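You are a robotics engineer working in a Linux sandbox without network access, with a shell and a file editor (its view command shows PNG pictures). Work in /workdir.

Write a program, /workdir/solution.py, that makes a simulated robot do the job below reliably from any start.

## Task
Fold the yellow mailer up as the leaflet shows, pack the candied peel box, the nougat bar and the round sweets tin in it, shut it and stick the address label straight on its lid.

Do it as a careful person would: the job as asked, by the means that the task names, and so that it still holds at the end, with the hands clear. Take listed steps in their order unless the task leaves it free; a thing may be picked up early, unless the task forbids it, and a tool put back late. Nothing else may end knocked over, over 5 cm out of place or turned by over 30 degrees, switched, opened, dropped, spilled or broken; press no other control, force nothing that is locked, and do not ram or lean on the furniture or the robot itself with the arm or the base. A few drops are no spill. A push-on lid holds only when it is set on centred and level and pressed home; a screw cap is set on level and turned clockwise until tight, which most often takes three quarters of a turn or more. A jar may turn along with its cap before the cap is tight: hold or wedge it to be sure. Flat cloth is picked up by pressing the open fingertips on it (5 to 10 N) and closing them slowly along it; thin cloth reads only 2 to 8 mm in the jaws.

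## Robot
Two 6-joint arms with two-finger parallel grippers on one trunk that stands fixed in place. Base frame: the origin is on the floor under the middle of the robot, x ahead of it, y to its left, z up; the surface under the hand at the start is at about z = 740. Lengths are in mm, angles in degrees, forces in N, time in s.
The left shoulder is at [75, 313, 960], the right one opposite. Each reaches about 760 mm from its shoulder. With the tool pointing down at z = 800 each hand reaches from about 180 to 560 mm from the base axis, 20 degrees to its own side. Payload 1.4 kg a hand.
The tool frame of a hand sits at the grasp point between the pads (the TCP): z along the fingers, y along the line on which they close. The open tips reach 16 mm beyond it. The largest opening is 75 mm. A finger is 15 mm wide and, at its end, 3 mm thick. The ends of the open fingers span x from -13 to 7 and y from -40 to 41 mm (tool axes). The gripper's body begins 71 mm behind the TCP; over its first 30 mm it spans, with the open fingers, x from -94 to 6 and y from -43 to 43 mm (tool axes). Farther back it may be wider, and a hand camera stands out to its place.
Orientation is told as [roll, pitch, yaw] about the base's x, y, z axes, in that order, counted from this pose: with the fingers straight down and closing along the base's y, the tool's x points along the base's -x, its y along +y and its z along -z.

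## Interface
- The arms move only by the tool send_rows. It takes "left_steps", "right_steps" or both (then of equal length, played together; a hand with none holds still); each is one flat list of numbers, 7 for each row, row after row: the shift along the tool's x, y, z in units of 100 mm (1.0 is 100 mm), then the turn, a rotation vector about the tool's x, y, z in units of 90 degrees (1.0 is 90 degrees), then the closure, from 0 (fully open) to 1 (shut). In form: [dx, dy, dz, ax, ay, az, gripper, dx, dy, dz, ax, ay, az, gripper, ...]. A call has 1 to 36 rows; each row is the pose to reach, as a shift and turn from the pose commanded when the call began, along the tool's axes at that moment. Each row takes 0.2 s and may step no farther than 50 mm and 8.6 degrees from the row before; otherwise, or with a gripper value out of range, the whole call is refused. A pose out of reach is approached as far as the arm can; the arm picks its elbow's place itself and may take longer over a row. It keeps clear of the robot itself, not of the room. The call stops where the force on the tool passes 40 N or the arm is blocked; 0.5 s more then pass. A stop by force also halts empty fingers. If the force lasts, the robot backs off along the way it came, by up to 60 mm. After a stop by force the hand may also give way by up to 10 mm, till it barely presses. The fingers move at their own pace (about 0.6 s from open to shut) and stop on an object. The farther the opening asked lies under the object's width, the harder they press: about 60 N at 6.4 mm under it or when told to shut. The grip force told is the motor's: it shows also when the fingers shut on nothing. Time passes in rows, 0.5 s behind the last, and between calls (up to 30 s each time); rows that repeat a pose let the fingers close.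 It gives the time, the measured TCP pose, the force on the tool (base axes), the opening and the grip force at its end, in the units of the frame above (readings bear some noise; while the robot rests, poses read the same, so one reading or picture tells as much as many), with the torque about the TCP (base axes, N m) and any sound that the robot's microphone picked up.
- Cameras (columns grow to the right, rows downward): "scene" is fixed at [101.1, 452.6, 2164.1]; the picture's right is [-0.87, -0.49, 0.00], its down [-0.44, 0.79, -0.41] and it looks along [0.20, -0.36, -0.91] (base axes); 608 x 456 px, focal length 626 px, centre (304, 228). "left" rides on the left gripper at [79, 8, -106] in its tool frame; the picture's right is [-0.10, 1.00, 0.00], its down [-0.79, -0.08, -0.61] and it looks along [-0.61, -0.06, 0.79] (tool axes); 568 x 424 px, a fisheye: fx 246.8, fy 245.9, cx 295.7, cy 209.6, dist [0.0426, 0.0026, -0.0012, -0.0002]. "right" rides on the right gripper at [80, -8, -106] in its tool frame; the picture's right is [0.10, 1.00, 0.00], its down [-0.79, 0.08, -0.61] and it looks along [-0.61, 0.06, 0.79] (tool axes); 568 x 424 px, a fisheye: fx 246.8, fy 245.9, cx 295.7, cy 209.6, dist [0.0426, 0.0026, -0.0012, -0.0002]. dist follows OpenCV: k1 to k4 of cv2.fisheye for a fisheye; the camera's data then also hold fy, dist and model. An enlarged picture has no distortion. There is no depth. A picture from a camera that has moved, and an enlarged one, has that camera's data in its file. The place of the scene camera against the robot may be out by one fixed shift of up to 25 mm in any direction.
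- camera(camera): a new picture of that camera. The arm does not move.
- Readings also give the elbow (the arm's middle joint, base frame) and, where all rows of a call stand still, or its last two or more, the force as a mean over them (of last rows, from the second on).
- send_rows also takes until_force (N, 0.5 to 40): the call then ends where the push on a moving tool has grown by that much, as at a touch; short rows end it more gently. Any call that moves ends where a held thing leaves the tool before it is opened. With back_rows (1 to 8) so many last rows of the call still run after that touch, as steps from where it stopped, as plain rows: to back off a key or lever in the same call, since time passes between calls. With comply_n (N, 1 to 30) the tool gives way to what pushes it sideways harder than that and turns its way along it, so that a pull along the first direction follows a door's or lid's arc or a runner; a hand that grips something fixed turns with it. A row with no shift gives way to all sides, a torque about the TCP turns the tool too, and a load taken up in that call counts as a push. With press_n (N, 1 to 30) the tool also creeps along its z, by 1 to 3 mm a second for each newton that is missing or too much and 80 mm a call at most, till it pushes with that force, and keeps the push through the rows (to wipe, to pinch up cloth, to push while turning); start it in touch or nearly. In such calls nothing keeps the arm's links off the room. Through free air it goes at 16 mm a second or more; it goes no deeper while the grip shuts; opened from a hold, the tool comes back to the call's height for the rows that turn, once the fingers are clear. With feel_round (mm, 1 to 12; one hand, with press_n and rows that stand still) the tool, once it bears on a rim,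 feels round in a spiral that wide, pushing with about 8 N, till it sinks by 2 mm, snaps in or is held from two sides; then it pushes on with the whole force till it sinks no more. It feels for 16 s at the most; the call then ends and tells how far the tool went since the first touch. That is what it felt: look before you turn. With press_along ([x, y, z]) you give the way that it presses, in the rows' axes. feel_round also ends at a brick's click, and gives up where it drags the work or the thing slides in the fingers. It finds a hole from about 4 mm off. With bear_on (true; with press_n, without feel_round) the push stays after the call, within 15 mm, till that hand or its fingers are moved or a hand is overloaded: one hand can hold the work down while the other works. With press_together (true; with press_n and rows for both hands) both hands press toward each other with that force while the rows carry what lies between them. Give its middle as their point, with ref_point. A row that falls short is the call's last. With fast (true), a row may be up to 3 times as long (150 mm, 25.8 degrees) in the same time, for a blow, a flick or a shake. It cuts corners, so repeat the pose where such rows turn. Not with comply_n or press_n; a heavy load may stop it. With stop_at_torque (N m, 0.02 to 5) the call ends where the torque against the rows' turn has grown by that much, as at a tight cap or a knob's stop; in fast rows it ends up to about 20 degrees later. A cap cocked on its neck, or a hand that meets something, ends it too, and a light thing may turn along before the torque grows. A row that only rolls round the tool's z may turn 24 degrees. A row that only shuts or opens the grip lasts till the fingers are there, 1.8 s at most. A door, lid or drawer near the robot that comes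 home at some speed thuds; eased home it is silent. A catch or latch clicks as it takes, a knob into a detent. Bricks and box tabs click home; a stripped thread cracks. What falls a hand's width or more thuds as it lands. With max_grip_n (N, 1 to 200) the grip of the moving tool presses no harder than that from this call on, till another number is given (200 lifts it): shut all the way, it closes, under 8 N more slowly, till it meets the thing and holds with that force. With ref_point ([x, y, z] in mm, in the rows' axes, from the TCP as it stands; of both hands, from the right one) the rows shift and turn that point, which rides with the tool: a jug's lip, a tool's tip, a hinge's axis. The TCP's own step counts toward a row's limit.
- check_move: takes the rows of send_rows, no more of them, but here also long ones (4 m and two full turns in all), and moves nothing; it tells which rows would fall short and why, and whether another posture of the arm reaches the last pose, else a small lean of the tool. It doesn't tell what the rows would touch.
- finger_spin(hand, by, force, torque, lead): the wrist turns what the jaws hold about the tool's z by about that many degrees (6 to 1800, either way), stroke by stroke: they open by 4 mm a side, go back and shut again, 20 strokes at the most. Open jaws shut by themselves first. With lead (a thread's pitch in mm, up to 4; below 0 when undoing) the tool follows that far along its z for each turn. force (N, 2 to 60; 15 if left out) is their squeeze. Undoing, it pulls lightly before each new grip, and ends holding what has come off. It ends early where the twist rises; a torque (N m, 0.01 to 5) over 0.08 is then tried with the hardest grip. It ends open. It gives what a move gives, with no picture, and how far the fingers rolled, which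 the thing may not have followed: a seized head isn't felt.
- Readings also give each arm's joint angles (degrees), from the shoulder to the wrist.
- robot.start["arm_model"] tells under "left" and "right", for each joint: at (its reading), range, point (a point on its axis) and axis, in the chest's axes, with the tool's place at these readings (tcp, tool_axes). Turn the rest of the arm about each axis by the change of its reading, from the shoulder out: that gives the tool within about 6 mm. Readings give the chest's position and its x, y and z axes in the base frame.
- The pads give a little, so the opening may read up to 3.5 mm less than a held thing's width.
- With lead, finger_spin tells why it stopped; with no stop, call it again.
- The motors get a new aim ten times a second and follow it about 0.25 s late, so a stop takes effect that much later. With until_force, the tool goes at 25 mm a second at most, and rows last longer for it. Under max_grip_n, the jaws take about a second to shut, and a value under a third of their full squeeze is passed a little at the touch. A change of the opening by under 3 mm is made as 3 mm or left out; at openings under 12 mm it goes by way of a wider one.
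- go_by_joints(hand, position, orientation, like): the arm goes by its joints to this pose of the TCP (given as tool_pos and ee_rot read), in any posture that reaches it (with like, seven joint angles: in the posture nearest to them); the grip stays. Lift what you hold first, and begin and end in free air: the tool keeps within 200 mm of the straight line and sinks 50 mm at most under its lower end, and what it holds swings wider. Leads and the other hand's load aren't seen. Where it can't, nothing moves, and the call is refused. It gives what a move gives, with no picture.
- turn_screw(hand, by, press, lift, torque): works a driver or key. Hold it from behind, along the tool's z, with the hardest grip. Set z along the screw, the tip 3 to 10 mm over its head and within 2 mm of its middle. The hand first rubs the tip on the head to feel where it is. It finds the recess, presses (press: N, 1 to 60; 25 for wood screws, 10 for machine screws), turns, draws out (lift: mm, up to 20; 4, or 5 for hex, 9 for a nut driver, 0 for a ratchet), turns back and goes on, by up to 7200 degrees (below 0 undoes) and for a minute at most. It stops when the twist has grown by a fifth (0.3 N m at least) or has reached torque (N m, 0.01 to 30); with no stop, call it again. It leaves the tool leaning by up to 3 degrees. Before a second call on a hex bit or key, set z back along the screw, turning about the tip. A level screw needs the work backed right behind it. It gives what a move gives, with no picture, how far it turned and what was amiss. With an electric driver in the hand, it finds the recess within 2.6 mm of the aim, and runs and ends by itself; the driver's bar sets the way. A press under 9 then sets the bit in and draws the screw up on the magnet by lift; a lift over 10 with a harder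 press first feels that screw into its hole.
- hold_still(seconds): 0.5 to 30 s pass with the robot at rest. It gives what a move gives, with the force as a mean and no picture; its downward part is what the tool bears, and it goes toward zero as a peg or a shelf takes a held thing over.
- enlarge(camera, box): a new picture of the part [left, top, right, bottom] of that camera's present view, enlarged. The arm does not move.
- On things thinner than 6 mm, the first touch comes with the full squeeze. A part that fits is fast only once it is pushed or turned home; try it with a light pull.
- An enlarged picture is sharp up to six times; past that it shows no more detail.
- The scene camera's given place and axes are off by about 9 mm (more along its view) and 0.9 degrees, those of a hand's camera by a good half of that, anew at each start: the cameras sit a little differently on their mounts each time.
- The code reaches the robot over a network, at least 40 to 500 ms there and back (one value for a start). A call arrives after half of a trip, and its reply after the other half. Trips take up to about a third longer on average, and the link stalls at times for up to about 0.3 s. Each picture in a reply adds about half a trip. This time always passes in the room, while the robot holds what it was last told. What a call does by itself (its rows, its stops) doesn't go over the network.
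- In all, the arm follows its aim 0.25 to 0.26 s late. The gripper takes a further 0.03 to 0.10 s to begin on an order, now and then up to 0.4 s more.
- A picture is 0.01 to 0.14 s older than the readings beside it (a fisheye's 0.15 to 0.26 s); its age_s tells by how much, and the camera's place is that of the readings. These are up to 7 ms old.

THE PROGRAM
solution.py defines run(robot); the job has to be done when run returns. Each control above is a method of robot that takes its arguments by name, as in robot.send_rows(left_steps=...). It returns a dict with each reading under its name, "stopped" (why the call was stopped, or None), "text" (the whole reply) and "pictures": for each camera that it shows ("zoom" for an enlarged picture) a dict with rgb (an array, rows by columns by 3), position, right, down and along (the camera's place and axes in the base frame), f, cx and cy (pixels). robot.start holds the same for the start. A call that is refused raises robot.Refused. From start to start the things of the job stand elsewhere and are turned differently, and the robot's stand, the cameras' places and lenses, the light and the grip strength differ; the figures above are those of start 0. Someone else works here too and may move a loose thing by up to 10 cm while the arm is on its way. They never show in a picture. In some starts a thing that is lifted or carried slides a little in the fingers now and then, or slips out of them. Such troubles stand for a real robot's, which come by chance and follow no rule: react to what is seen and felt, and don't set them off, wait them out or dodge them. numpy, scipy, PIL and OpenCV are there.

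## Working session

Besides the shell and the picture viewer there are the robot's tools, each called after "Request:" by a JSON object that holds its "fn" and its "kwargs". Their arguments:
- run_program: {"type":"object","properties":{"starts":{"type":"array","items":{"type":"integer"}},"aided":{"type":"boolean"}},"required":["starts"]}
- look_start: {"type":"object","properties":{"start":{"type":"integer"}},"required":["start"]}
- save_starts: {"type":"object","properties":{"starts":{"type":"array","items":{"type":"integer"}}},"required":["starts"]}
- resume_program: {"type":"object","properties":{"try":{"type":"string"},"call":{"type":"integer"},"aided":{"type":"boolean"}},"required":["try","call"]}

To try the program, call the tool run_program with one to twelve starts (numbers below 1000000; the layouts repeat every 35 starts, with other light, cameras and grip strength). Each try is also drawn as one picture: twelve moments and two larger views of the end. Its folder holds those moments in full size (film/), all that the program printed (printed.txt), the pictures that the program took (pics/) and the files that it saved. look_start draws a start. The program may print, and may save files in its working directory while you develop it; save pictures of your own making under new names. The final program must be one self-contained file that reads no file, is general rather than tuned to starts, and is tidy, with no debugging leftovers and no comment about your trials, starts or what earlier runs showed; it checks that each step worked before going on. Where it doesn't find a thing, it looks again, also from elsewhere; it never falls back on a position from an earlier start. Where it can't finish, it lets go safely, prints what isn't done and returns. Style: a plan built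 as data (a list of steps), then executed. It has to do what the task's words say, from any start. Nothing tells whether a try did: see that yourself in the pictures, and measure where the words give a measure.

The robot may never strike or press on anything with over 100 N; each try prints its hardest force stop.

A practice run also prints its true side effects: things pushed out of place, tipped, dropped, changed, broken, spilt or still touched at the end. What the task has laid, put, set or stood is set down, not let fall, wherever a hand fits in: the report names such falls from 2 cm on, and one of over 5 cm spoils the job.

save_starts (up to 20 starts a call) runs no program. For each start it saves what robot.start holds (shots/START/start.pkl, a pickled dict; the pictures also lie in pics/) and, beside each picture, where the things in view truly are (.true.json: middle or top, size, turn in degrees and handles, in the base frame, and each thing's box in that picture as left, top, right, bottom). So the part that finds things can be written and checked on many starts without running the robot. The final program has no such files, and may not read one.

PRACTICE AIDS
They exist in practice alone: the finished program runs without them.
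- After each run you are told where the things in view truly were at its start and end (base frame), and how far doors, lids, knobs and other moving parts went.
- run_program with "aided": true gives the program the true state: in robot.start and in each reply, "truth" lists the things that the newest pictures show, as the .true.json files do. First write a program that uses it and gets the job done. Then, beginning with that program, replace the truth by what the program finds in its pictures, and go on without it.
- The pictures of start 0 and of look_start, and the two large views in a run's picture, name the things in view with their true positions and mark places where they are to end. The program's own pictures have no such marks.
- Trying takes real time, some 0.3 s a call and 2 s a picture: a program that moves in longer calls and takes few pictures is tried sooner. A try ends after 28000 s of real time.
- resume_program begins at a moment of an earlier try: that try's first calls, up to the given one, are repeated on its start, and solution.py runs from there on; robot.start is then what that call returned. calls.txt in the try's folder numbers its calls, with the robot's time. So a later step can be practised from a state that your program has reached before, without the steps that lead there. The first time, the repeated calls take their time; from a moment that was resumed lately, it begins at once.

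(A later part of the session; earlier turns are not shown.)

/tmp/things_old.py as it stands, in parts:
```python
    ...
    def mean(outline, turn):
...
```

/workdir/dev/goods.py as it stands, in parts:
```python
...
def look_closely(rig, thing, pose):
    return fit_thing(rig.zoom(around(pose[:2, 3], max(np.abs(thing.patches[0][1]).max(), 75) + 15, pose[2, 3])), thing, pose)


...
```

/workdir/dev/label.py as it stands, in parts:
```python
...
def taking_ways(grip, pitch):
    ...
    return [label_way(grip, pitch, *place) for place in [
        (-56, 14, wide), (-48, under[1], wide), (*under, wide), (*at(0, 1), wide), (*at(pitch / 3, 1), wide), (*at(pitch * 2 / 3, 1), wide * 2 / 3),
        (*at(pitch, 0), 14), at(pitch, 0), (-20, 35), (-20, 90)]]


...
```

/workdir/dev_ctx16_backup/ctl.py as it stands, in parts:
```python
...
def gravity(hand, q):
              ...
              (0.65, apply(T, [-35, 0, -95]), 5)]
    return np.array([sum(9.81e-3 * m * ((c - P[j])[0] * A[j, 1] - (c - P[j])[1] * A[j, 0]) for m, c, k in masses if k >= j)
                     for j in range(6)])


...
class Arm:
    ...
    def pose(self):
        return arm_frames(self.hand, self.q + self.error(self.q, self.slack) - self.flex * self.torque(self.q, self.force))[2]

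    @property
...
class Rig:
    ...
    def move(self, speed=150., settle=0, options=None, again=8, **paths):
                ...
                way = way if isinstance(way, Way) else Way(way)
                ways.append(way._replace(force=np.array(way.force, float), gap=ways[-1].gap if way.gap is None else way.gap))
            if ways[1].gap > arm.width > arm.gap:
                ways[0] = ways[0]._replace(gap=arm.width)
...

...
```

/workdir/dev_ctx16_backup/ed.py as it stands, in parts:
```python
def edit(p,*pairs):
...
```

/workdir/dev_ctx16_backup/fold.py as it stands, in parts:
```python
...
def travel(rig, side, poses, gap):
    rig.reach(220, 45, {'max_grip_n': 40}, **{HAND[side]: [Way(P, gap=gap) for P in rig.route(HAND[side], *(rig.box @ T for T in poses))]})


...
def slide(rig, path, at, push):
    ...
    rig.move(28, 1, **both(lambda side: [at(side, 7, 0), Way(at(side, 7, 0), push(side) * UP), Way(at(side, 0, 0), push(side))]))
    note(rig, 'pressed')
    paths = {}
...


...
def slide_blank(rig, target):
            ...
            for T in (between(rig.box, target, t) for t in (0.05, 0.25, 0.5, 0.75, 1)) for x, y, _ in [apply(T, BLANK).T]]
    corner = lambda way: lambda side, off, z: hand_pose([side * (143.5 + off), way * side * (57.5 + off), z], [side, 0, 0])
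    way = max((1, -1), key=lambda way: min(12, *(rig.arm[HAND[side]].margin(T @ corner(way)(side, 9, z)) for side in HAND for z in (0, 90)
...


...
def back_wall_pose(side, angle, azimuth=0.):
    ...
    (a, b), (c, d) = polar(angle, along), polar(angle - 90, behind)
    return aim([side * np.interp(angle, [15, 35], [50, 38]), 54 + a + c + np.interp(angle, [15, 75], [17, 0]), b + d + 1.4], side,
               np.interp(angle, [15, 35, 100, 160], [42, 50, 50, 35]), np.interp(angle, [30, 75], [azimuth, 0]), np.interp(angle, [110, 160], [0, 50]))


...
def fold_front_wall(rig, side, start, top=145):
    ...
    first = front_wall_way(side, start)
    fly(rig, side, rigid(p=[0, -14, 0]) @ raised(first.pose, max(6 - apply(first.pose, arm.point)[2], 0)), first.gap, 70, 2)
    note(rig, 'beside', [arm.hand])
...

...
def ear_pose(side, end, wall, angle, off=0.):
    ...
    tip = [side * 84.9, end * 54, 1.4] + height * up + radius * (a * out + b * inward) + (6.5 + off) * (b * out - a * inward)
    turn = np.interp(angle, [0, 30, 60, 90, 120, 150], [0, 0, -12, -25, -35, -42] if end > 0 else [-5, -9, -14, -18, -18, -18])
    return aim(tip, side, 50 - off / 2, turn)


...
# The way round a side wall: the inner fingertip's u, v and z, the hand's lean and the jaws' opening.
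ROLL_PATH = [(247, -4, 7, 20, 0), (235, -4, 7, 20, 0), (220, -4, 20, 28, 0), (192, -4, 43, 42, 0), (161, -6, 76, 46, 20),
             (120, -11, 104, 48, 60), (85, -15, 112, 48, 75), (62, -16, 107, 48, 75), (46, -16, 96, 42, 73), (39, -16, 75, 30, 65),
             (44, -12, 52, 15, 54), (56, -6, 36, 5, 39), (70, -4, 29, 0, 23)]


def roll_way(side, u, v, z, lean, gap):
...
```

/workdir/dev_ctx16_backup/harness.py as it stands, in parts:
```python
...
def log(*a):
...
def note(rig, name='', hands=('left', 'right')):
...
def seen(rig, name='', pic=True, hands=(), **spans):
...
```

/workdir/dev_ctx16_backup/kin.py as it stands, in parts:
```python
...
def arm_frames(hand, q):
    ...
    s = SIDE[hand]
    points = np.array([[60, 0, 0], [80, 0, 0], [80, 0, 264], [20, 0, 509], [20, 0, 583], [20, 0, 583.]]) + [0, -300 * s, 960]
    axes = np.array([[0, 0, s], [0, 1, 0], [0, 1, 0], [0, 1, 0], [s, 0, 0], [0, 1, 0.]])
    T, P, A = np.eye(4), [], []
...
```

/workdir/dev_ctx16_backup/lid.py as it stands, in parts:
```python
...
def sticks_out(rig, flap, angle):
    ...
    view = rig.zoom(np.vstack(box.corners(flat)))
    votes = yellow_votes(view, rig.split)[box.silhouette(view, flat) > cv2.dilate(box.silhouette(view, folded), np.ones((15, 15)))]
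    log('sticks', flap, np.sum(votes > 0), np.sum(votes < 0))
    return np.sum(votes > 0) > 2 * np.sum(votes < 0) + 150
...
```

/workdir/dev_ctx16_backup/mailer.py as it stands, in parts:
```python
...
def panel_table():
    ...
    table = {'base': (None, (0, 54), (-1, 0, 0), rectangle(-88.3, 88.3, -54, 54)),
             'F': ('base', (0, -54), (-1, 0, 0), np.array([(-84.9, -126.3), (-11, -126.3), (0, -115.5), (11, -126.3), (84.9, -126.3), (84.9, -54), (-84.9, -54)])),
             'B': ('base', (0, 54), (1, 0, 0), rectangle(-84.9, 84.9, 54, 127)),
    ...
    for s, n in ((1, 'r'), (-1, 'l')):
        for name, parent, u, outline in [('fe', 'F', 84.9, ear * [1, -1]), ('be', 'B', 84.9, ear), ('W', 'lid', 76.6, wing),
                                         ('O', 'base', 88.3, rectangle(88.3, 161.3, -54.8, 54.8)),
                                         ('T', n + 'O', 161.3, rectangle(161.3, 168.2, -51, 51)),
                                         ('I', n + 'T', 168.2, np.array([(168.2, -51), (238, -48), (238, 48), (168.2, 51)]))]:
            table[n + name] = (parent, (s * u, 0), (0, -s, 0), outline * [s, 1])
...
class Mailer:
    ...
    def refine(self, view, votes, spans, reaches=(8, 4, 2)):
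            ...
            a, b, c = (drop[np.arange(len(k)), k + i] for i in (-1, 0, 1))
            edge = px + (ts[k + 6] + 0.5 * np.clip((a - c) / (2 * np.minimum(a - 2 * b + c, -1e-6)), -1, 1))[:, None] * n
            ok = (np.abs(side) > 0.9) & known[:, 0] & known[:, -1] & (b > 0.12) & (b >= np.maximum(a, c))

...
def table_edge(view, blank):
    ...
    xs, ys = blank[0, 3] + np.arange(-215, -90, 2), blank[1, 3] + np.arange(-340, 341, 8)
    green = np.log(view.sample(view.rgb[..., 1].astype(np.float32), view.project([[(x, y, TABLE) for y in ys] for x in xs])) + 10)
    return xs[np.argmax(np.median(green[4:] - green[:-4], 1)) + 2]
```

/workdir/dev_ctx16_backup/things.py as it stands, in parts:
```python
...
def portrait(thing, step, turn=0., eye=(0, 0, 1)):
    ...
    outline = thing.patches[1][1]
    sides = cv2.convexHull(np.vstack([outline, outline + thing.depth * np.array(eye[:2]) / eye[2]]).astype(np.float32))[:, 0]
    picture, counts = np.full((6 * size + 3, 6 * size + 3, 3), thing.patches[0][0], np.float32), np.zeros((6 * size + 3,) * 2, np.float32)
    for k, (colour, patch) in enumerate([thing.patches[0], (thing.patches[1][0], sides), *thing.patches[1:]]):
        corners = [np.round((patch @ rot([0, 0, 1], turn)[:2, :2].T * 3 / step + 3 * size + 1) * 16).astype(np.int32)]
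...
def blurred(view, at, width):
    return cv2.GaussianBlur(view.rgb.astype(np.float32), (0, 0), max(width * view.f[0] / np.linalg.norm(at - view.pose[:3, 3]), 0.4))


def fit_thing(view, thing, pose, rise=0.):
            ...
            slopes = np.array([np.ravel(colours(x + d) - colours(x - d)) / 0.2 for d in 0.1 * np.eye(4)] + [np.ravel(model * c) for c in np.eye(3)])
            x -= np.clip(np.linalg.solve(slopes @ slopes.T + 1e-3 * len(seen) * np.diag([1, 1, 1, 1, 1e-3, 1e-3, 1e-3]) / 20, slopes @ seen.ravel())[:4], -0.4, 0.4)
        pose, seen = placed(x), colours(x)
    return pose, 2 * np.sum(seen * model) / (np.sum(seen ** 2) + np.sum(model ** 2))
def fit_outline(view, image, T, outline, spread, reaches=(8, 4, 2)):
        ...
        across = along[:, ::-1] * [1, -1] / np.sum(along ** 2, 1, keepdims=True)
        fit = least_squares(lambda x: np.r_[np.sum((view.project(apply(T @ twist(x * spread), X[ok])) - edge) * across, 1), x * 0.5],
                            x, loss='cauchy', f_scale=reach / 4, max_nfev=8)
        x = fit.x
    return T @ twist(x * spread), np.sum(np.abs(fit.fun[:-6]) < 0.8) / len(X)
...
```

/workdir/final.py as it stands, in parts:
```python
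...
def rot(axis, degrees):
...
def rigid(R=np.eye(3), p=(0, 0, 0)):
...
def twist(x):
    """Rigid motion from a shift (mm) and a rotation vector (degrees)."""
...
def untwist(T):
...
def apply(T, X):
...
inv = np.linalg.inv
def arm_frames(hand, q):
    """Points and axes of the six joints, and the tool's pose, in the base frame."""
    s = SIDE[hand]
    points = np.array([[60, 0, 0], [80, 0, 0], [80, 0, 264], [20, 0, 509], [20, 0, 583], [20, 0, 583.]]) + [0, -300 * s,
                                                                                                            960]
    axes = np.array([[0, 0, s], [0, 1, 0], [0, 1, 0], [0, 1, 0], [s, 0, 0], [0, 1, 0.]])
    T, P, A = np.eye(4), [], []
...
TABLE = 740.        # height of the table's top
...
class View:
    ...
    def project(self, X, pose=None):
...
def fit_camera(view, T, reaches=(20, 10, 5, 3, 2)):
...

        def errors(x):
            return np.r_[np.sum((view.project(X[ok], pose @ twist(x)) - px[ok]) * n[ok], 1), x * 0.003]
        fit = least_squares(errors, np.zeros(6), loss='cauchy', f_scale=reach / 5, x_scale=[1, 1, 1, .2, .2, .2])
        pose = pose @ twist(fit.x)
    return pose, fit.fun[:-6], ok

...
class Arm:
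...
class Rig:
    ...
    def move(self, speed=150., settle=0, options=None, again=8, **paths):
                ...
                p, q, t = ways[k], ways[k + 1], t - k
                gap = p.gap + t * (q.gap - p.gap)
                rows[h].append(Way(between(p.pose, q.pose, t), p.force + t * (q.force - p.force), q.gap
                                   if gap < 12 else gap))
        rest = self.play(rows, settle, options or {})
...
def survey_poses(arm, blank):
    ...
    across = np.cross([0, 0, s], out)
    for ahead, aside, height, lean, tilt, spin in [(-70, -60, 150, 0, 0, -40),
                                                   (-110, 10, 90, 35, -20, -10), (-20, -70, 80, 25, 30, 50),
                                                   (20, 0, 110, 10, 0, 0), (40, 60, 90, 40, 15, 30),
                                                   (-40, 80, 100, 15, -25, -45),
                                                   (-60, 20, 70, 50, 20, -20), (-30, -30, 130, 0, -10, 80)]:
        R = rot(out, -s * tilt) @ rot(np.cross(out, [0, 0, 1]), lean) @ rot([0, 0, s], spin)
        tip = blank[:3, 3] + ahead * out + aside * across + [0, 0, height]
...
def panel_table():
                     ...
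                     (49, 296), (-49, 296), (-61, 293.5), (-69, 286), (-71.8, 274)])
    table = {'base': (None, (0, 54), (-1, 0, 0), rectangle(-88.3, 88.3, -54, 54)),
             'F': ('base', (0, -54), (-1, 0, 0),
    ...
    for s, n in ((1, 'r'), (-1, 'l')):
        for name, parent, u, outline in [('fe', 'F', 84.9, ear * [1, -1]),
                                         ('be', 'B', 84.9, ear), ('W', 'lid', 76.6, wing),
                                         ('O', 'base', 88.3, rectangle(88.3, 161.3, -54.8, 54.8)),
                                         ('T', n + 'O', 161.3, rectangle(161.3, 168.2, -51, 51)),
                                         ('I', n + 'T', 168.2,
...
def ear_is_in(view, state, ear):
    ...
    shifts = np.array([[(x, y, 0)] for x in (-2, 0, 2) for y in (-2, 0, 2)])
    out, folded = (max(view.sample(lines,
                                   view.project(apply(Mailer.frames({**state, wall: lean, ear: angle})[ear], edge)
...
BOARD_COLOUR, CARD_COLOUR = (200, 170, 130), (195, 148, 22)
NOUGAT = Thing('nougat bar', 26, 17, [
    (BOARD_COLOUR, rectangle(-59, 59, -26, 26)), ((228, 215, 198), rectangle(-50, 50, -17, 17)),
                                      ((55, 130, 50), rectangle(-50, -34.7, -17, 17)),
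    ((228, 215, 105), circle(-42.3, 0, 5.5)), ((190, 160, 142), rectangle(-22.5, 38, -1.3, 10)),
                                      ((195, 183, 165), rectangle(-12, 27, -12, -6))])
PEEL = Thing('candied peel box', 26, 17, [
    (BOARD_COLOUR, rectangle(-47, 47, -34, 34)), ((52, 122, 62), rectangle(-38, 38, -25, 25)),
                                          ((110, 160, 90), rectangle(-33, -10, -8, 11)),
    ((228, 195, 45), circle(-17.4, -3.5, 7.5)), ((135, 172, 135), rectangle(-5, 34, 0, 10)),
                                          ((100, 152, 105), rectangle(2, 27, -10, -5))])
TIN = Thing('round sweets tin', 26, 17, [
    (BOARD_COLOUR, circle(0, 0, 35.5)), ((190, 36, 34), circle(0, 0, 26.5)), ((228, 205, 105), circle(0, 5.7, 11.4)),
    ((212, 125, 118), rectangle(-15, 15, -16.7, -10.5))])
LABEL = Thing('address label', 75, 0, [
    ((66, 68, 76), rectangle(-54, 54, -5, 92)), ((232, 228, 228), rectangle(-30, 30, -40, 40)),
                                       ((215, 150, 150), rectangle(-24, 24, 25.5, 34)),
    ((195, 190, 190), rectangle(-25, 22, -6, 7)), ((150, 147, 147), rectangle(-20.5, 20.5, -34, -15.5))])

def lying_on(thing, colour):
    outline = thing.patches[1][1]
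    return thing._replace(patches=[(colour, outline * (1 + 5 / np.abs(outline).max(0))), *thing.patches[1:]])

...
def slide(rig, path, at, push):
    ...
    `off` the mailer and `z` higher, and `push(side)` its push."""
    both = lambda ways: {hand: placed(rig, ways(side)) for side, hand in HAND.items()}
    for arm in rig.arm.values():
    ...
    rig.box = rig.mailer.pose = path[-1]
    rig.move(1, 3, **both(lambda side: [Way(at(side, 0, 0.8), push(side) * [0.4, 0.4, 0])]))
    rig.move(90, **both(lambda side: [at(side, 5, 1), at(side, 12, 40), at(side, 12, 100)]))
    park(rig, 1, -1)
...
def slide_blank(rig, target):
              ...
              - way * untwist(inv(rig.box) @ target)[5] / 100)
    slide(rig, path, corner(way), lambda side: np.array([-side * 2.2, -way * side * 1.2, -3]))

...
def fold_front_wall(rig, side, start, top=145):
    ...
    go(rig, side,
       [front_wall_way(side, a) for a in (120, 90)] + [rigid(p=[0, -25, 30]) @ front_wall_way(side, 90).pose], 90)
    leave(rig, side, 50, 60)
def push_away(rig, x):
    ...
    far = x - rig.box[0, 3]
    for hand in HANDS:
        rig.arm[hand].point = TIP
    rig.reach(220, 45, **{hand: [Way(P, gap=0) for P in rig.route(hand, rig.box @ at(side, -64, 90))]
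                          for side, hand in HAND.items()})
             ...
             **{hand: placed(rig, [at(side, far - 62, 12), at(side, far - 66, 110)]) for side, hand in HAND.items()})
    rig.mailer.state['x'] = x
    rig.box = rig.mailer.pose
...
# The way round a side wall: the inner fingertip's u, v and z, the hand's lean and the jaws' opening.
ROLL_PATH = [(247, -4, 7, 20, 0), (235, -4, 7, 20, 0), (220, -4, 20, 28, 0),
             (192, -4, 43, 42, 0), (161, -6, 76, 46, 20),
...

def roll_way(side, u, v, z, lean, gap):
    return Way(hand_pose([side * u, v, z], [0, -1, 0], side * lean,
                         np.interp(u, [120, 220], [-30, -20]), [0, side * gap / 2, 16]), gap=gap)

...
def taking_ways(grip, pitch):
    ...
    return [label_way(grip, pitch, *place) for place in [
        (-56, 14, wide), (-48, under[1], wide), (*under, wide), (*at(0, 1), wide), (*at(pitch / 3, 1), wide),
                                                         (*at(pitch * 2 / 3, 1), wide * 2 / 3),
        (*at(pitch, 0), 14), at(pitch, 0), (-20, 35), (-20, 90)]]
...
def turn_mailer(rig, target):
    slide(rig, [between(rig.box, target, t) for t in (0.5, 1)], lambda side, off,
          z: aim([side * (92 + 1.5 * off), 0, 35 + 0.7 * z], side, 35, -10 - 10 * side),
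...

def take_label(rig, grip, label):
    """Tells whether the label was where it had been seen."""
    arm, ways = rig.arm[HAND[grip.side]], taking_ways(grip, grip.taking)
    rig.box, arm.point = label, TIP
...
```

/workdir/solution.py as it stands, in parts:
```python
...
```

```bash
cd /workdir/dev && cp ../final.py /tmp/final_before.py && python3 - <<'E'
from ed import edit
edit('kin.py',('''[20, 0, 583], [20, 0, 583.]]) + [0, -300 * s, 960]
''','''[20, 0, 583], [20, 0, 583.]])
    points += [0, -300 * s, 960]
'''))
edit('ctl.py',
('''    return np.array([sum(9.81e-3 * m * ((c - P[j])[0] * A[j, 1] - (c - P[j])[1] * A[j, 0]) for m, c, k in masses if k >= j)
                     for j in range(6)])
''','''    lever = lambda c, j: (c - P[j])[0] * A[j, 1] - (c - P[j])[1] * A[j, 0]
    return np.array([sum(9.81e-3 * m * lever(c, j) for m, c, k in masses if k >= j) for j in range(6)])
'''),
('''        return arm_frames(self.hand, self.q + self.error(self.q, self.slack) - self.flex * self.torque(self.q, self.force))[2]
''','''        true = self.q + self.error(self.q, self.slack) - self.flex * self.torque(self.q, self.force)
        return arm_frames(self.hand, true)[2]
'''),
('''                ways.append(way._replace(force=np.array(way.force, float), gap=ways[-1].gap if way.gap is None else way.gap))
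''','''                ways.append(Way(way.pose, np.array(way.force, float), ways[-1].gap if way.gap is None else way.gap))
'''),
('''                gap = p.gap + t * (q.gap - p.gap)
                rows[h].append(Way(between(p.pose, q.pose, t), p.force + t * (q.force - p.force), q.gap if gap < 12 else gap))
''','''                force, gap = p.force + t * (q.force - p.force), p.gap + t * (q.gap - p.gap)
                rows[h].append(Way(between(p.pose, q.pose, t), force, q.gap if gap < 12 else gap))
'''),
(('''    for ahead, aside, height, lean, tilt, spin in [''','''        R = rot(out, -s * tilt)'''),
'''    for ahead, aside, height, lean, tilt, spin in [
            (-70, -60, 150, 0, 0, -40), (-110, 10, 90, 35, -20, -10), (-20, -70, 80, 25, 30, 50),
            (20, 0, 110, 10, 0, 0), (40, 60, 90, 40, 15, 30), (-40, 80, 100, 15, -25, -45),
            (-60, 20, 70, 50, 20, -20), (-30, -30, 130, 0, -10, 80)]:
'''))
edit('mailer.py',
('''    table = {'base': (None,''','''    front = np.array([(-84.9, -126.3), (-11, -126.3), (0, -115.5), (11, -126.3), (84.9, -126.3),
                      (84.9, -54), (-84.9, -54)])
    inner = np.array([(168.2, -51), (238, -48), (238, 48), (168.2, 51)])
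    table = {'base': (None,'''),
('''np.array([(-84.9, -126.3), (-11, -126.3), (0, -115.5), (11, -126.3), (84.9, -126.3), (84.9, -54), (-84.9, -54)])),''','''front),'''),
('''[('fe', 'F', 84.9, ear * [1, -1]), ('be', 'B', 84.9, ear), ('W', 'lid', 76.6, wing),
''','''[('fe', 'F', 84.9, ear * [1, -1]),
                                         ('be', 'B', 84.9, ear),
                                         ('W', 'lid', 76.6, wing),
'''),
('''168.2, np.array([(168.2, -51), (238, -48), (238, 48), (168.2, 51)]))]:''','''168.2, inner)]:'''),
('''            edge = px + (ts[k + 6] + 0.5 * np.clip((a - c) / (2 * np.minimum(a - 2 * b + c, -1e-6)), -1, 1))[:, None] * n
''','''            peak = ts[k + 6] + 0.5 * np.clip((a - c) / (2 * np.minimum(a - 2 * b + c, -1e-6)), -1, 1)
            edge = px + peak[:, None] * n
'''),
(('''    out, folded = (max(view.sample''','''    log('ear\''''),
'''
    def shows(lean, angle):
        points = apply(Mailer.frames({**state, wall: lean, ear: angle})[ear], edge)
        return view.sample(lines, view.project(points + shifts)).mean(1).max()
    out, folded = (max(shows(lean, angle) for angle in angles for lean in range(52, 95, 3))
                   for angles in (range(-8, 41, 4), range(64, 121, 4)))
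'''),
('''    green = np.log(view.sample(view.rgb[..., 1].astype(np.float32), view.project([[(x, y, TABLE) for y in ys] for x in xs])) + 10)
''','''    px = view.project([[(x, y, TABLE) for y in ys] for x in xs])
    green = np.log(view.sample(view.rgb[..., 1].astype(np.float32), px) + 10)
'''))
edit('lid.py',
('''    votes = yellow_votes(view, rig.split)[box.silhouette(view, flat) > cv2.dilate(box.silhouette(view, folded), np.ones((15, 15)))]
''','''    beyond = box.silhouette(view, flat) > cv2.dilate(box.silhouette(view, folded), np.ones((15, 15)))
    votes = yellow_votes(view, rig.split)[beyond]
'''))
edit('things.py',
(("NOUGAT = Thing(","\n\ndef lying_on"),'''NOUGAT = Thing('nougat bar', 26, 17, [
    (BOARD_COLOUR, rectangle(-59, 59, -26, 26)), ((228, 215, 198), rectangle(-50, 50, -17, 17)),
    ((55, 130, 50), rectangle(-50, -34.7, -17, 17)), ((228, 215, 105), circle(-42.3, 0, 5.5)),
    ((190, 160, 142), rectangle(-22.5, 38, -1.3, 10)), ((195, 183, 165), rectangle(-12, 27, -12, -6))])
PEEL = Thing('candied peel box', 26, 17, [
    (BOARD_COLOUR, rectangle(-47, 47, -34, 34)), ((52, 122, 62), rectangle(-38, 38, -25, 25)),
    ((110, 160, 90), rectangle(-33, -10, -8, 11)), ((228, 195, 45), circle(-17.4, -3.5, 7.5)),
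    ((135, 172, 135), rectangle(-5, 34, 0, 10)), ((100, 152, 105), rectangle(2, 27, -10, -5))])
TIN = Thing('round sweets tin', 26, 17, [
    (BOARD_COLOUR, circle(0, 0, 35.5)), ((190, 36, 34), circle(0, 0, 26.5)),
    ((228, 205, 105), circle(0, 5.7, 11.4)), ((212, 125, 118), rectangle(-15, 15, -16.7, -10.5))])
LABEL = Thing('address label', 75, 0, [
    ((66, 68, 76), rectangle(-54, 54, -5, 92)), ((232, 228, 228), rectangle(-30, 30, -40, 40)),
    ((215, 150, 150), rectangle(-24, 24, 25.5, 34)), ((195, 190, 190), rectangle(-25, 22, -6, 7)),
    ((150, 147, 147), rectangle(-20.5, 20.5, -34, -15.5))])
'''),
('''    sides = cv2.convexHull(np.vstack([outline, outline + thing.depth * np.array(eye[:2]) / eye[2]]).astype(np.float32))[:, 0]
    picture, counts = np.full((6 * size + 3, 6 * size + 3, 3), thing.patches[0][0], np.float32), np.zeros((6 * size + 3,) * 2, np.float32)
''','''    foot = outline + thing.depth * np.array(eye[:2]) / eye[2]
    sides = cv2.convexHull(np.vstack([outline, foot]).astype(np.float32))[:, 0]
    picture = np.full((6 * size + 3, 6 * size + 3, 3), thing.patches[0][0], np.float32)
    counts = np.zeros(picture.shape[:2], np.float32)
'''),
('''    return cv2.GaussianBlur(view.rgb.astype(np.float32), (0, 0), max(width * view.f[0] / np.linalg.norm(at - view.pose[:3, 3]), 0.4))
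''','''    pixels = width * view.f[0] / np.linalg.norm(at - view.pose[:3, 3])
    return cv2.GaussianBlur(view.rgb.astype(np.float32), (0, 0), max(pixels, 0.4))
'''),
('''            x -= np.clip(np.linalg.solve(slopes @ slopes.T + 1e-3 * len(seen) * np.diag([1, 1, 1, 1, 1e-3, 1e-3, 1e-3]) / 20, slopes @ seen.ravel())[:4], -0.4, 0.4)
''','''            damping = 5e-5 * len(seen) * np.diag([1, 1, 1, 1, 1e-3, 1e-3, 1e-3])
            x -= np.clip(np.linalg.solve(slopes @ slopes.T + damping, slopes @ seen.ravel())[:4], -0.4, 0.4)
'''),
('''        fit = least_squares(lambda x: np.r_[np.sum((view.project(apply(T @ twist(x * spread), X[ok])) - edge) * across, 1), x * 0.5],
                            x, loss='cauchy', f_scale=reach / 4, max_nfev=8)
''','''
        def errors(x):
            return np.r_[np.sum((view.project(apply(T @ twist(x * spread), X[ok])) - edge) * across, 1), x * 0.5]
        fit = least_squares(errors, x, loss='cauchy', f_scale=reach / 4, max_nfev=8)
'''))
edit('fold.py',
('''    rig.reach(220, 45, {'max_grip_n': 40}, **{HAND[side]: [Way(P, gap=gap) for P in rig.route(HAND[side], *(rig.box @ T for T in poses))]})
''','''    route = rig.route(HAND[side], *(rig.box @ T for T in poses))
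    rig.reach(220, 45, {'max_grip_n': 40}, **{HAND[side]: [Way(P, gap=gap) for P in route]})


def travel_both(rig, pose):
    """Bring both hands, shut, near `pose(side)`."""
    for arm in rig.arm.values():
        arm.point = TIP
    rig.reach(220, 45, **{hand: [Way(P, gap=0) for P in rig.route(hand, rig.box @ pose(side))]
                          for side, hand in HAND.items()})


def both(rig, ways):
    return {hand: placed(rig, ways(side)) for side, hand in HAND.items()}
'''),
(('''    both = lambda ways:''','''    note(rig, 'pressed')'''),
'''    def closing_in(side):
        return [at(side, 7, 0), Way(at(side, 7, 0), push(side) * UP), Way(at(side, 0, 0), push(side))]
    travel_both(rig, lambda side: at(side, 9, 90))
    rig.reach(110, 2.5, **both(rig, lambda side: [at(side, 7, 18)]))
    rig.move(28, 1, **both(rig, closing_in))
'''),
('''**both(lambda side: [Way(at(side, 0, 0.8)''','''**both(rig, lambda side: [Way(at(side, 0, 0.8)'''),
('''**both(lambda side: [at(side, 5, 1)''','''**both(rig, lambda side: [at(side, 5, 1)'''),
(('''    corner = lambda way: lambda side''','''    slide(rig, path, corner(way)'''),
'''
    def corner(way):
        return lambda side, off, z: hand_pose([side * (143.5 + off), way * side * (57.5 + off), z], [side, 0, 0])

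    def merit(way):
        spare = min(rig.arm[HAND[side]].margin(T @ corner(way)(side, 9, z))
                    for side in HAND for z in (0, 90) for T in (rig.box, target))
        return min(spare, 12) - way * untwist(inv(rig.box) @ target)[5] / 100
    way = max((1, -1), key=merit)
'''),
('''    return aim([side * np.interp(angle, [15, 35], [50, 38]), 54 + a + c + np.interp(angle, [15, 75], [17, 0]), b + d + 1.4], side,
               np.interp(angle, [15, 35, 100, 160], [42, 50, 50, 35]), np.interp(angle, [30, 75], [azimuth, 0]), np.interp(angle, [110, 160], [0, 50]))
''','''    tip = [side * np.interp(angle, [15, 35], [50, 38]), 54 + a + c + np.interp(angle, [15, 75], [17, 0]), b + d + 1.4]
    return aim(tip, side, np.interp(angle, [15, 35, 100, 160], [42, 50, 50, 35]),
               np.interp(angle, [30, 75], [azimuth, 0]), np.interp(angle, [110, 160], [0, 50]))
'''),
('''    fly(rig, side, rigid(p=[0, -14, 0]) @ raised(first.pose, max(6 - apply(first.pose, arm.point)[2], 0)), first.gap, 70, 2)''',
 '''    fly(rig, side, moved(first.pose, 0, -14, max(6 - apply(first.pose, arm.point)[2], 0)), first.gap, 70, 2)'''),
('''[rigid(p=[0, -25, 30]) @ front_wall_way(side, 90).pose], 90)''','''[moved(front_wall_way(side, 90).pose, 0, -25, 30)], 90)'''),
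(('''    for hand in HANDS:
        rig.arm[hand].point = TIP
    rig.reach(220''','''    rig.mailer.state['x'] = x'''),
'''    travel_both(rig, lambda side: at(side, -64, 90))
    rig.reach(110, 1.5, **both(rig, lambda side: [at(side, -64, 7)]))
    rig.move(50, 2, **both(rig, lambda side: [at(side, far - 53, 7)]))
    rig.move(120, **both(rig, lambda side: [at(side, far - 62, 12), at(side, far - 66, 110)]))
'''),
('''    turn = np.interp(angle, [0, 30, 60, 90, 120, 150], [0, 0, -12, -25, -35, -42] if end > 0 else [-5, -9, -14, -18, -18, -18])
    return aim(tip, side, 50 - off / 2, turn)
''','''    turns = [0, 0, -12, -25, -35, -42] if end > 0 else [-5, -9, -14, -18, -18, -18]
    return aim(tip, side, 50 - off / 2, np.interp(angle, [0, 30, 60, 90, 120, 150], turns))
'''),
(('ROLL_PATH = ','\n\ndef roll_way'),'''ROLL_PATH = [(247, -4, 7, 20, 0), (235, -4, 7, 20, 0), (220, -4, 20, 28, 0), (192, -4, 43, 42, 0),
             (161, -6, 76, 46, 20), (120, -11, 104, 48, 60), (85, -15, 112, 48, 75), (62, -16, 107, 48, 75),
             (46, -16, 96, 42, 73), (39, -16, 75, 30, 65), (44, -12, 52, 15, 54), (56, -6, 36, 5, 39),
             (70, -4, 29, 0, 23)]
'''))
edit('goods.py',
('''    return fit_thing(rig.zoom(around(pose[:2, 3], max(np.abs(thing.patches[0][1]).max(), 75) + 15, pose[2, 3])), thing, pose)
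''','''    half = max(np.abs(thing.patches[0][1]).max(), 75) + 15
    return fit_thing(rig.zoom(around(pose[:2, 3], half, pose[2, 3])), thing, pose)
'''))
edit('label.py',
('''        (-56, 14, wide), (-48, under[1], wide), (*under, wide), (*at(0, 1), wide), (*at(pitch / 3, 1), wide), (*at(pitch * 2 / 3, 1), wide * 2 / 3),
        (*at(pitch, 0), 14), at''','''        (-56, 14, wide), (-48, under[1], wide), (*under, wide), (*at(0, 1), wide), (*at(pitch / 3, 1), wide),
        (*at(pitch * 2 / 3, 1), wide * 2 / 3), (*at(pitch, 0), 14), at'''),
(('''    slide(rig, [between(rig.box, target, t) for t in (0.5, 1)]''','''\n\ndef take_label'''),
'''    at = lambda side, off, z: aim([side * (92 + 1.5 * off), 0, 35 + 0.7 * z], side, 35, -10 - 10 * side)
    slide(rig, [between(rig.box, target, t) for t in (0.5, 1)], at, lambda side: np.array([-side * 4., 0, 0]))
'''))
E
grep -n "both" lid.py label.py steps.py goods.py ctl.py mailer.py | cut -c1-120; cd .. && python3 dev/build.py && (seq 0 3 | xargs -P 8 -n 1 python3 dev/dryall.py 2 40 2>&1 | tail -12 | cut -c1-200)
```

```text
label.py:38:    """The flattest and straightest way for a hand both to take the label and to lay it, and by which of `ya
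steps.py:238:    """Try a step till it tells that it worked. After trouble, only a step that begins with both hands free
ctl.py:337:    """Fit both arms' errors, the hand cameras' mounts and the blank's pose to what the cameras saw."""
mailer.py:142:    """Paint over the card's cut edges where there is card on both sides of them."""
lines 2204 long 0 twice set()
unused []
unknown set()
1 567 1053s grip Grip(side=1, turn=-30, camera=1, taking=48, laying=36) 0 | [30] feeder=7@take_label:80 mr=8@travel:45
3 577 1054s grip Grip(side=1, turn=15, camera=1, taking=48, laying=36) 0
2 559 1067s [4] mr=7@peel:177 | grip Grip(side=1, turn=15, camera=-1, taking=36, laying=36) 28
0 609 1069s [4] mr=7@peel:177 | grip Grip(side=1, turn=15, camera=-1, taking=30, laying=36) 28
```

```bash
cd /workdir && cp final.py solution.py && cp final.py /tmp/final_083.py
```

```text
(no output)
```

Request:
{"fn": "run_program", "kwargs": {"starts": [20,21,22,23,24,25,26,27,28,29,30,31]}}

```text
start 20: the program ran to its end; ended at 1352 s after 591 calls; force stops 0; side effects: none; picture: runs/083_start20/film.png
truly, at the start (base frame, mm): yellow mailer middle [312.0, -59.0, 741.0], turned -64.0 degrees; candied peel box middle [374.0, 352.0, 757.0], turned -165.0 degrees; yellow mailer inside top [315.0, -57.0, 743.0], turned -64.0 degrees; nougat bar middle [401.0, 276.0, 757.0], turned -158.0 degrees; round sweets tin middle [348.0, 427.0, 757.0], turned -161.0 degrees; address label middle [364.0, -375.0, 815.0], turned -100.0 degrees; yellow mailer front wall middle [231.0, -99.0, 741.0], turned to 0.0 degrees (shut 90.0, open 0.0); order board middle [374.0, 352.0, 744.0], turned -161.0 degrees; yellow mailer left front ear middle [183.0, -1.0, 741.0], turned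 to -0.0 degrees (shut 90.0, open 0.0); yellow mailer left inner wall middle [221.0, 124.0, 741.0], turned to 0.0 degrees (shut 90.0, open 0.0); yellow mailer left outer wall middle [256.0, 53.0, 741.0], turned to -0.0 degrees (shut 90.0, open 0.0); yellow mailer left back ear middle [343.0, 78.0, 741.0], turned to 0.0 degrees (shut 90.0, open 0.0); yellow mailer left lid wing middle [426.0, 114.0, 741.0], turned to 0.0 degrees (shut 90.0, open 0.0); yellow mailer left wall top middle [238.0, 89.0, 741.0], turned to 0.0 degrees (shut 90.0, open 0.0); yellow mailer back wall middle [393.0, -18.0, 741.0], turned to -0.0 degrees (shut 90.0, open 0.0); yellow mailer right front ear middle [280.0, -196.0, 741.0], turned to -0.0 degrees (shut 90.0, open 0.0)
truly, at the end (base frame, mm): yellow mailer middle [392.0, 6.0, 741.0], turned -91.0 degrees; nougat bar middle [386.0, 9.0, 768.0], turned 89.0 degrees; address label middle [396.0, -13.0, 814.0], turned -92.0 degrees; label feeder middle [407.0, -383.0, 777.0], turned -100.0 degrees; order board middle [375.0, 352.0, 744.0], turned -161.0 degrees; yellow mailer left wall top middle [393.0, 91.0, 815.0], turned to 87.7 degrees (shut 90.0, open 0.0); yellow mailer left outer wall middle [393.0, 94.0, 778.0], turned to 89.6 degrees (shut 90.0, open 0.0)
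truly, parts that move: yellow mailer front wall turns from 90 (shut) to 0 (open) degrees: 0 at the start, 0 to 138.9 on the way, 89.3 at the end; yellow mailer left front ear turns from 90 (shut) to 0 (open) degrees: -0 at the start, -5.7 to 165.8 on the way, 89.5 at the end; yellow mailer left inner wall turns from 90 (shut) to 0 (open) degrees: 0 at the start, 0 to 126 on the way, 91.7 at the end; yellow mailer left outer wall turns from 90 (shut) to 0 (open) degrees: -0 at the start, -0.1 to 91.2 on the way, 89.6 at the end; yellow mailer left back ear turns from 90 (shut) to 0 (open) degrees: 0 at the start, -6.4 to 150.4 on the way, 89.5 at the end; yellow mailer left lid wing turns from 90 (shut) to 0 (open) degrees: 0 at the start, 0 to 153.9 on the way, 90.7 at the end; yellow mailer left wall top turns from 90 (shut) to 0 (open) degrees: 0 at the start, -0.6 to 90.5 on the way, 87.7 at the end; yellow mailer back wall turns from 90 (shut) to 0 (open) degrees: -0 at the start, -0.4 to 139 on the way, 91 at the end
The mailer is folded, packed, shut and labelled.

start 21: the program ran to its end; ended at 1164 s after 571 calls; force stops 0; side effects: none; picture: runs/083_start21/film.png
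truly, at the start (base frame, mm): yellow mailer middle [463.0, 64.0, 741.0], turned -70.0 degrees; candied peel box middle [491.0, 450.0, 757.0], turned 56.0 degrees; yellow mailer inside top [467.0, 65.0, 743.0], turned -70.0 degrees; nougat bar middle [422.0, 490.0, 757.0], turned 63.0 degrees; round sweets tin middle [560.0, 409.0, 757.0], turned 60.0 degrees; address label middle [539.0, -321.0, 815.0], turned -89.0 degrees; yellow mailer front wall middle [379.0, 33.0, 741.0], turned to 0.0 degrees (shut 90.0, open 0.0); yellow mailer right front ear middle [418.0, -69.0, 741.0], turned to -0.0 degrees (shut 90.0, open 0.0); yellow mailer left front ear middle [342.0, 135.0, 741.0], turned to -0.0 degrees (shut 90.0, open 0.0); yellow mailer right outer wall middle [507.0, -53.0, 741.0], turned to -0.0 degrees (shut 90.0, open 0.0); yellow mailer left outer wall middle [420.0, 181.0, 741.0], turned to -0.0 degrees (shut 90.0, open 0.0); yellow mailer right wall top middle [521.0, -90.0, 741.0], turned to 0.0 degrees (shut 90.0, open 0.0); yellow mailer left wall top middle [406.0, 219.0, 741.0], turned to 0.0 degrees (shut 90.0, open 0.0); yellow mailer right inner wall middle [535.0, -127.0, 741.0], turned to 0.0 degrees (shut 90.0, open 0.0); yellow mailer back wall middle [548.0, 96.0, 741.0], turned to -0.0 degrees (shut 90.0, open 0.0); yellow mailer left inner wall middle [392.0, 255.0, 741.0], turned to 0.0 degrees (shut 90.0, open 0.0)
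truly, at the end (base frame, mm): nougat bar middle [388.0, 19.0, 768.0], turned -91.0 degrees; address label middle [398.0, -2.0, 814.0], turned -91.0 degrees; order board middle [491.0, 450.0, 744.0], turned 60.0 degrees; label feeder middle [582.0, -321.0, 777.0], turned -89.0 degrees; yellow mailer left wall top middle [394.0, 104.0, 815.0], turned to 89.5 degrees (shut 90.0, open 0.0); yellow mailer left front ear middle [364.0, 104.0, 777.0], turned to 89.5 degrees (shut 90.0, open 0.0); yellow mailer left outer wall middle [394.0, 107.0, 778.0], turned to 89.6 degrees (shut 90.0, open 0.0)
truly, parts that move: yellow mailer front wall turns from 90 (shut) to 0 (open) degrees: 0 at the start, 0 to 139.4 on the way, 89.3 at the end; yellow mailer right front ear turns from 90 (shut) to 0 (open) degrees: -0 at the start, -6.6 to 163.2 on the way, 89.5 at the end; yellow mailer left front ear turns from 90 (shut) to 0 (open) degrees: -0 at the start, -6.6 to 159.9 on the way, 89.5 at the end; yellow mailer right outer wall turns from 90 (shut) to 0 (open) degrees: -0 at the start, -0.1 to 90.4 on the way, 89.6 at the end; yellow mailer left outer wall turns from 90 (shut) to 0 (open) degrees: -0 at the start, -0 to 90.4 on the way, 89.6 at the end; yellow mailer right wall top turns from 90 (shut) to 0 (open) degrees: 0 at the start, -0.4 to 89.8 on the way, 89.6 at the end; yellow mailer left wall top turns from 90 (shut) to 0 (open) degrees: 0 at the start, -0.6 to 92.2 on the way, 89.5 at the end; yellow mailer right inner wall turns from 90 (shut) to 0 (open) degrees: 0 at the start, 0 to 132.8 on the way, 89.8 at the end
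The mailer is folded, packed, shut and labelled.

start 22: the program ran to its end; ended at 1213 s after 567 calls; force stops 0; side effects: none; picture: runs/083_start22/film.png
truly, at the start (base frame, mm): yellow mailer middle [469.0, -90.0, 741.0], turned -101.0 degrees; candied peel box middle [519.0, 311.0, 757.0], turned 70.0 degrees; yellow mailer inside top [473.0, -91.0, 743.0], turned -101.0 degrees; nougat bar middle [442.0, 334.0, 757.0], turned 77.0 degrees; round sweets tin middle [596.0, 289.0, 757.0], turned 74.0 degrees; address label middle [528.0, -420.0, 815.0], turned -92.0 degrees; yellow mailer right inner wall middle [430.0, -291.0, 741.0], turned to 0.0 degrees (shut 90.0, open 0.0); yellow mailer right wall top middle [438.0, -252.0, 741.0], turned to 0.0 degrees (shut 90.0, open 0.0); label feeder middle [571.0, -421.0, 777.0], turned -92.0 degrees; yellow mailer right front ear middle [361.0, -180.0, 741.0], turned to -0.0 degrees (shut 90.0, open 0.0); yellow mailer right outer wall middle [445.0, -213.0, 741.0], turned to -0.0 degrees (shut 90.0, open 0.0); order board middle [519.0, 311.0, 744.0], turned 74.0 degrees; yellow mailer right back ear middle [536.0, -214.0, 741.0], turned to 0.0 degrees (shut 90.0, open 0.0); yellow mailer front wall middle [381.0, -73.0, 741.0], turned to 0.0 degrees (shut 90.0, open 0.0)
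truly, at the end (base frame, mm): yellow mailer middle [396.0, 15.0, 741.0], turned -92.0 degrees; nougat bar middle [388.0, 17.0, 768.0], turned -92.0 degrees; address label middle [399.0, -2.0, 814.0], turned -92.0 degrees; order board middle [519.0, 311.0, 744.0], turned 74.0 degrees; label feeder middle [571.0, -421.0, 777.0], turned -92.0 degrees; yellow mailer left wall top middle [399.0, 101.0, 815.0], turned to 86.8 degrees (shut 90.0, open 0.0); yellow mailer left front ear middle [369.0, 101.0, 777.0], turned to 89.5 degrees (shut 90.0, open 0.0); yellow mailer left outer wall middle [399.0, 104.0, 778.0], turned to 89.6 degrees (shut 90.0, open 0.0); yellow mailer left inner wall middle [399.0, 97.0, 779.0], turned to 92.6 degrees (shut 90.0, open 0.0)
truly, parts that move: yellow mailer right inner wall turns from 90 (shut) to 0 (open) degrees: 0 at the start, 0 to 131.6 on the way, 89.8 at the end; yellow mailer right wall top turns from 90 (shut) to 0 (open) degrees: 0 at the start, -0.5 to 90.6 on the way, 89.6 at the end; yellow mailer right front ear turns from 90 (shut) to 0 (open) degrees: -0 at the start, -4.5 to 163.4 on the way, 89.7 at the end; yellow mailer right outer wall turns from 90 (shut) to 0 (open) degrees: -0 at the start, -0 to 90.4 on the way, 89.6 at the end; yellow mailer right back ear turns from 90 (shut) to 0 (open) degrees: 0 at the start, -7 to 160.4 on the way, 89.5 at the end; yellow mailer front wall turns from 90 (shut) to 0 (open) degrees: 0 at the start, -0.1 to 138.1 on the way, 89.3 at the end; yellow mailer left front ear turns from 90 (shut) to 0 (open) degrees: -0 at the start, -4.5 to 161.6 on the way, 89.5 at the end; yellow mailer left wall top turns from 90 (shut) to 0 (open) degrees: 0 at the start, -0.5 to 88.2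 on the way, 86.8 at the end
The mailer is folded, packed, shut and labelled.

start 23: the program ran to its end; ended at 1094 s after 567 calls; force stops 0; side effects: none; picture: runs/083_start23/film.png
truly, at the start (base frame, mm): yellow mailer middle [362.0, 164.0, 741.0], turned -73.0 degrees; candied peel box middle [422.0, 529.0, 757.0], turned 56.0 degrees; yellow mailer inside top [366.0, 165.0, 743.0], turned -73.0 degrees; nougat bar middle [353.0, 569.0, 757.0], turned 63.0 degrees; round sweets tin middle [491.0, 489.0, 757.0], turned 60.0 degrees; address label middle [382.0, -271.0, 815.0], turned -76.0 degrees; yellow mailer right front ear middle [310.0, 33.0, 741.0], turned to -0.0 degrees (shut 90.0, open 0.0); yellow mailer front wall middle [276.0, 137.0, 741.0], turned to 0.0 degrees (shut 90.0, open 0.0); yellow mailer right outer wall middle [400.0, 45.0, 741.0], turned to -0.0 degrees (shut 90.0, open 0.0); yellow mailer right wall top middle [412.0, 7.0, 741.0], turned to 0.0 degrees (shut 90.0, open 0.0); yellow mailer right inner wall middle [424.0, -31.0, 741.0], turned to 0.0 degrees (shut 90.0, open 0.0); yellow mailer left front ear middle [245.0, 241.0, 741.0], turned to -0.0 degrees (shut 90.0, open 0.0); yellow mailer right back ear middle [480.0, 87.0, 741.0], turned to 0.0 degrees (shut 90.0, open 0.0); yellow mailer back wall middle [449.0, 191.0, 741.0], turned to -0.0 degrees (shut 90.0, open 0.0); yellow mailer left outer wall middle [325.0, 283.0, 741.0], turned to -0.0 degrees (shut 90.0, open 0.0); yellow mailer left inner wall middle [301.0, 359.0, 741.0], turned to 0.0 degrees (shut 90.0, open 0.0)
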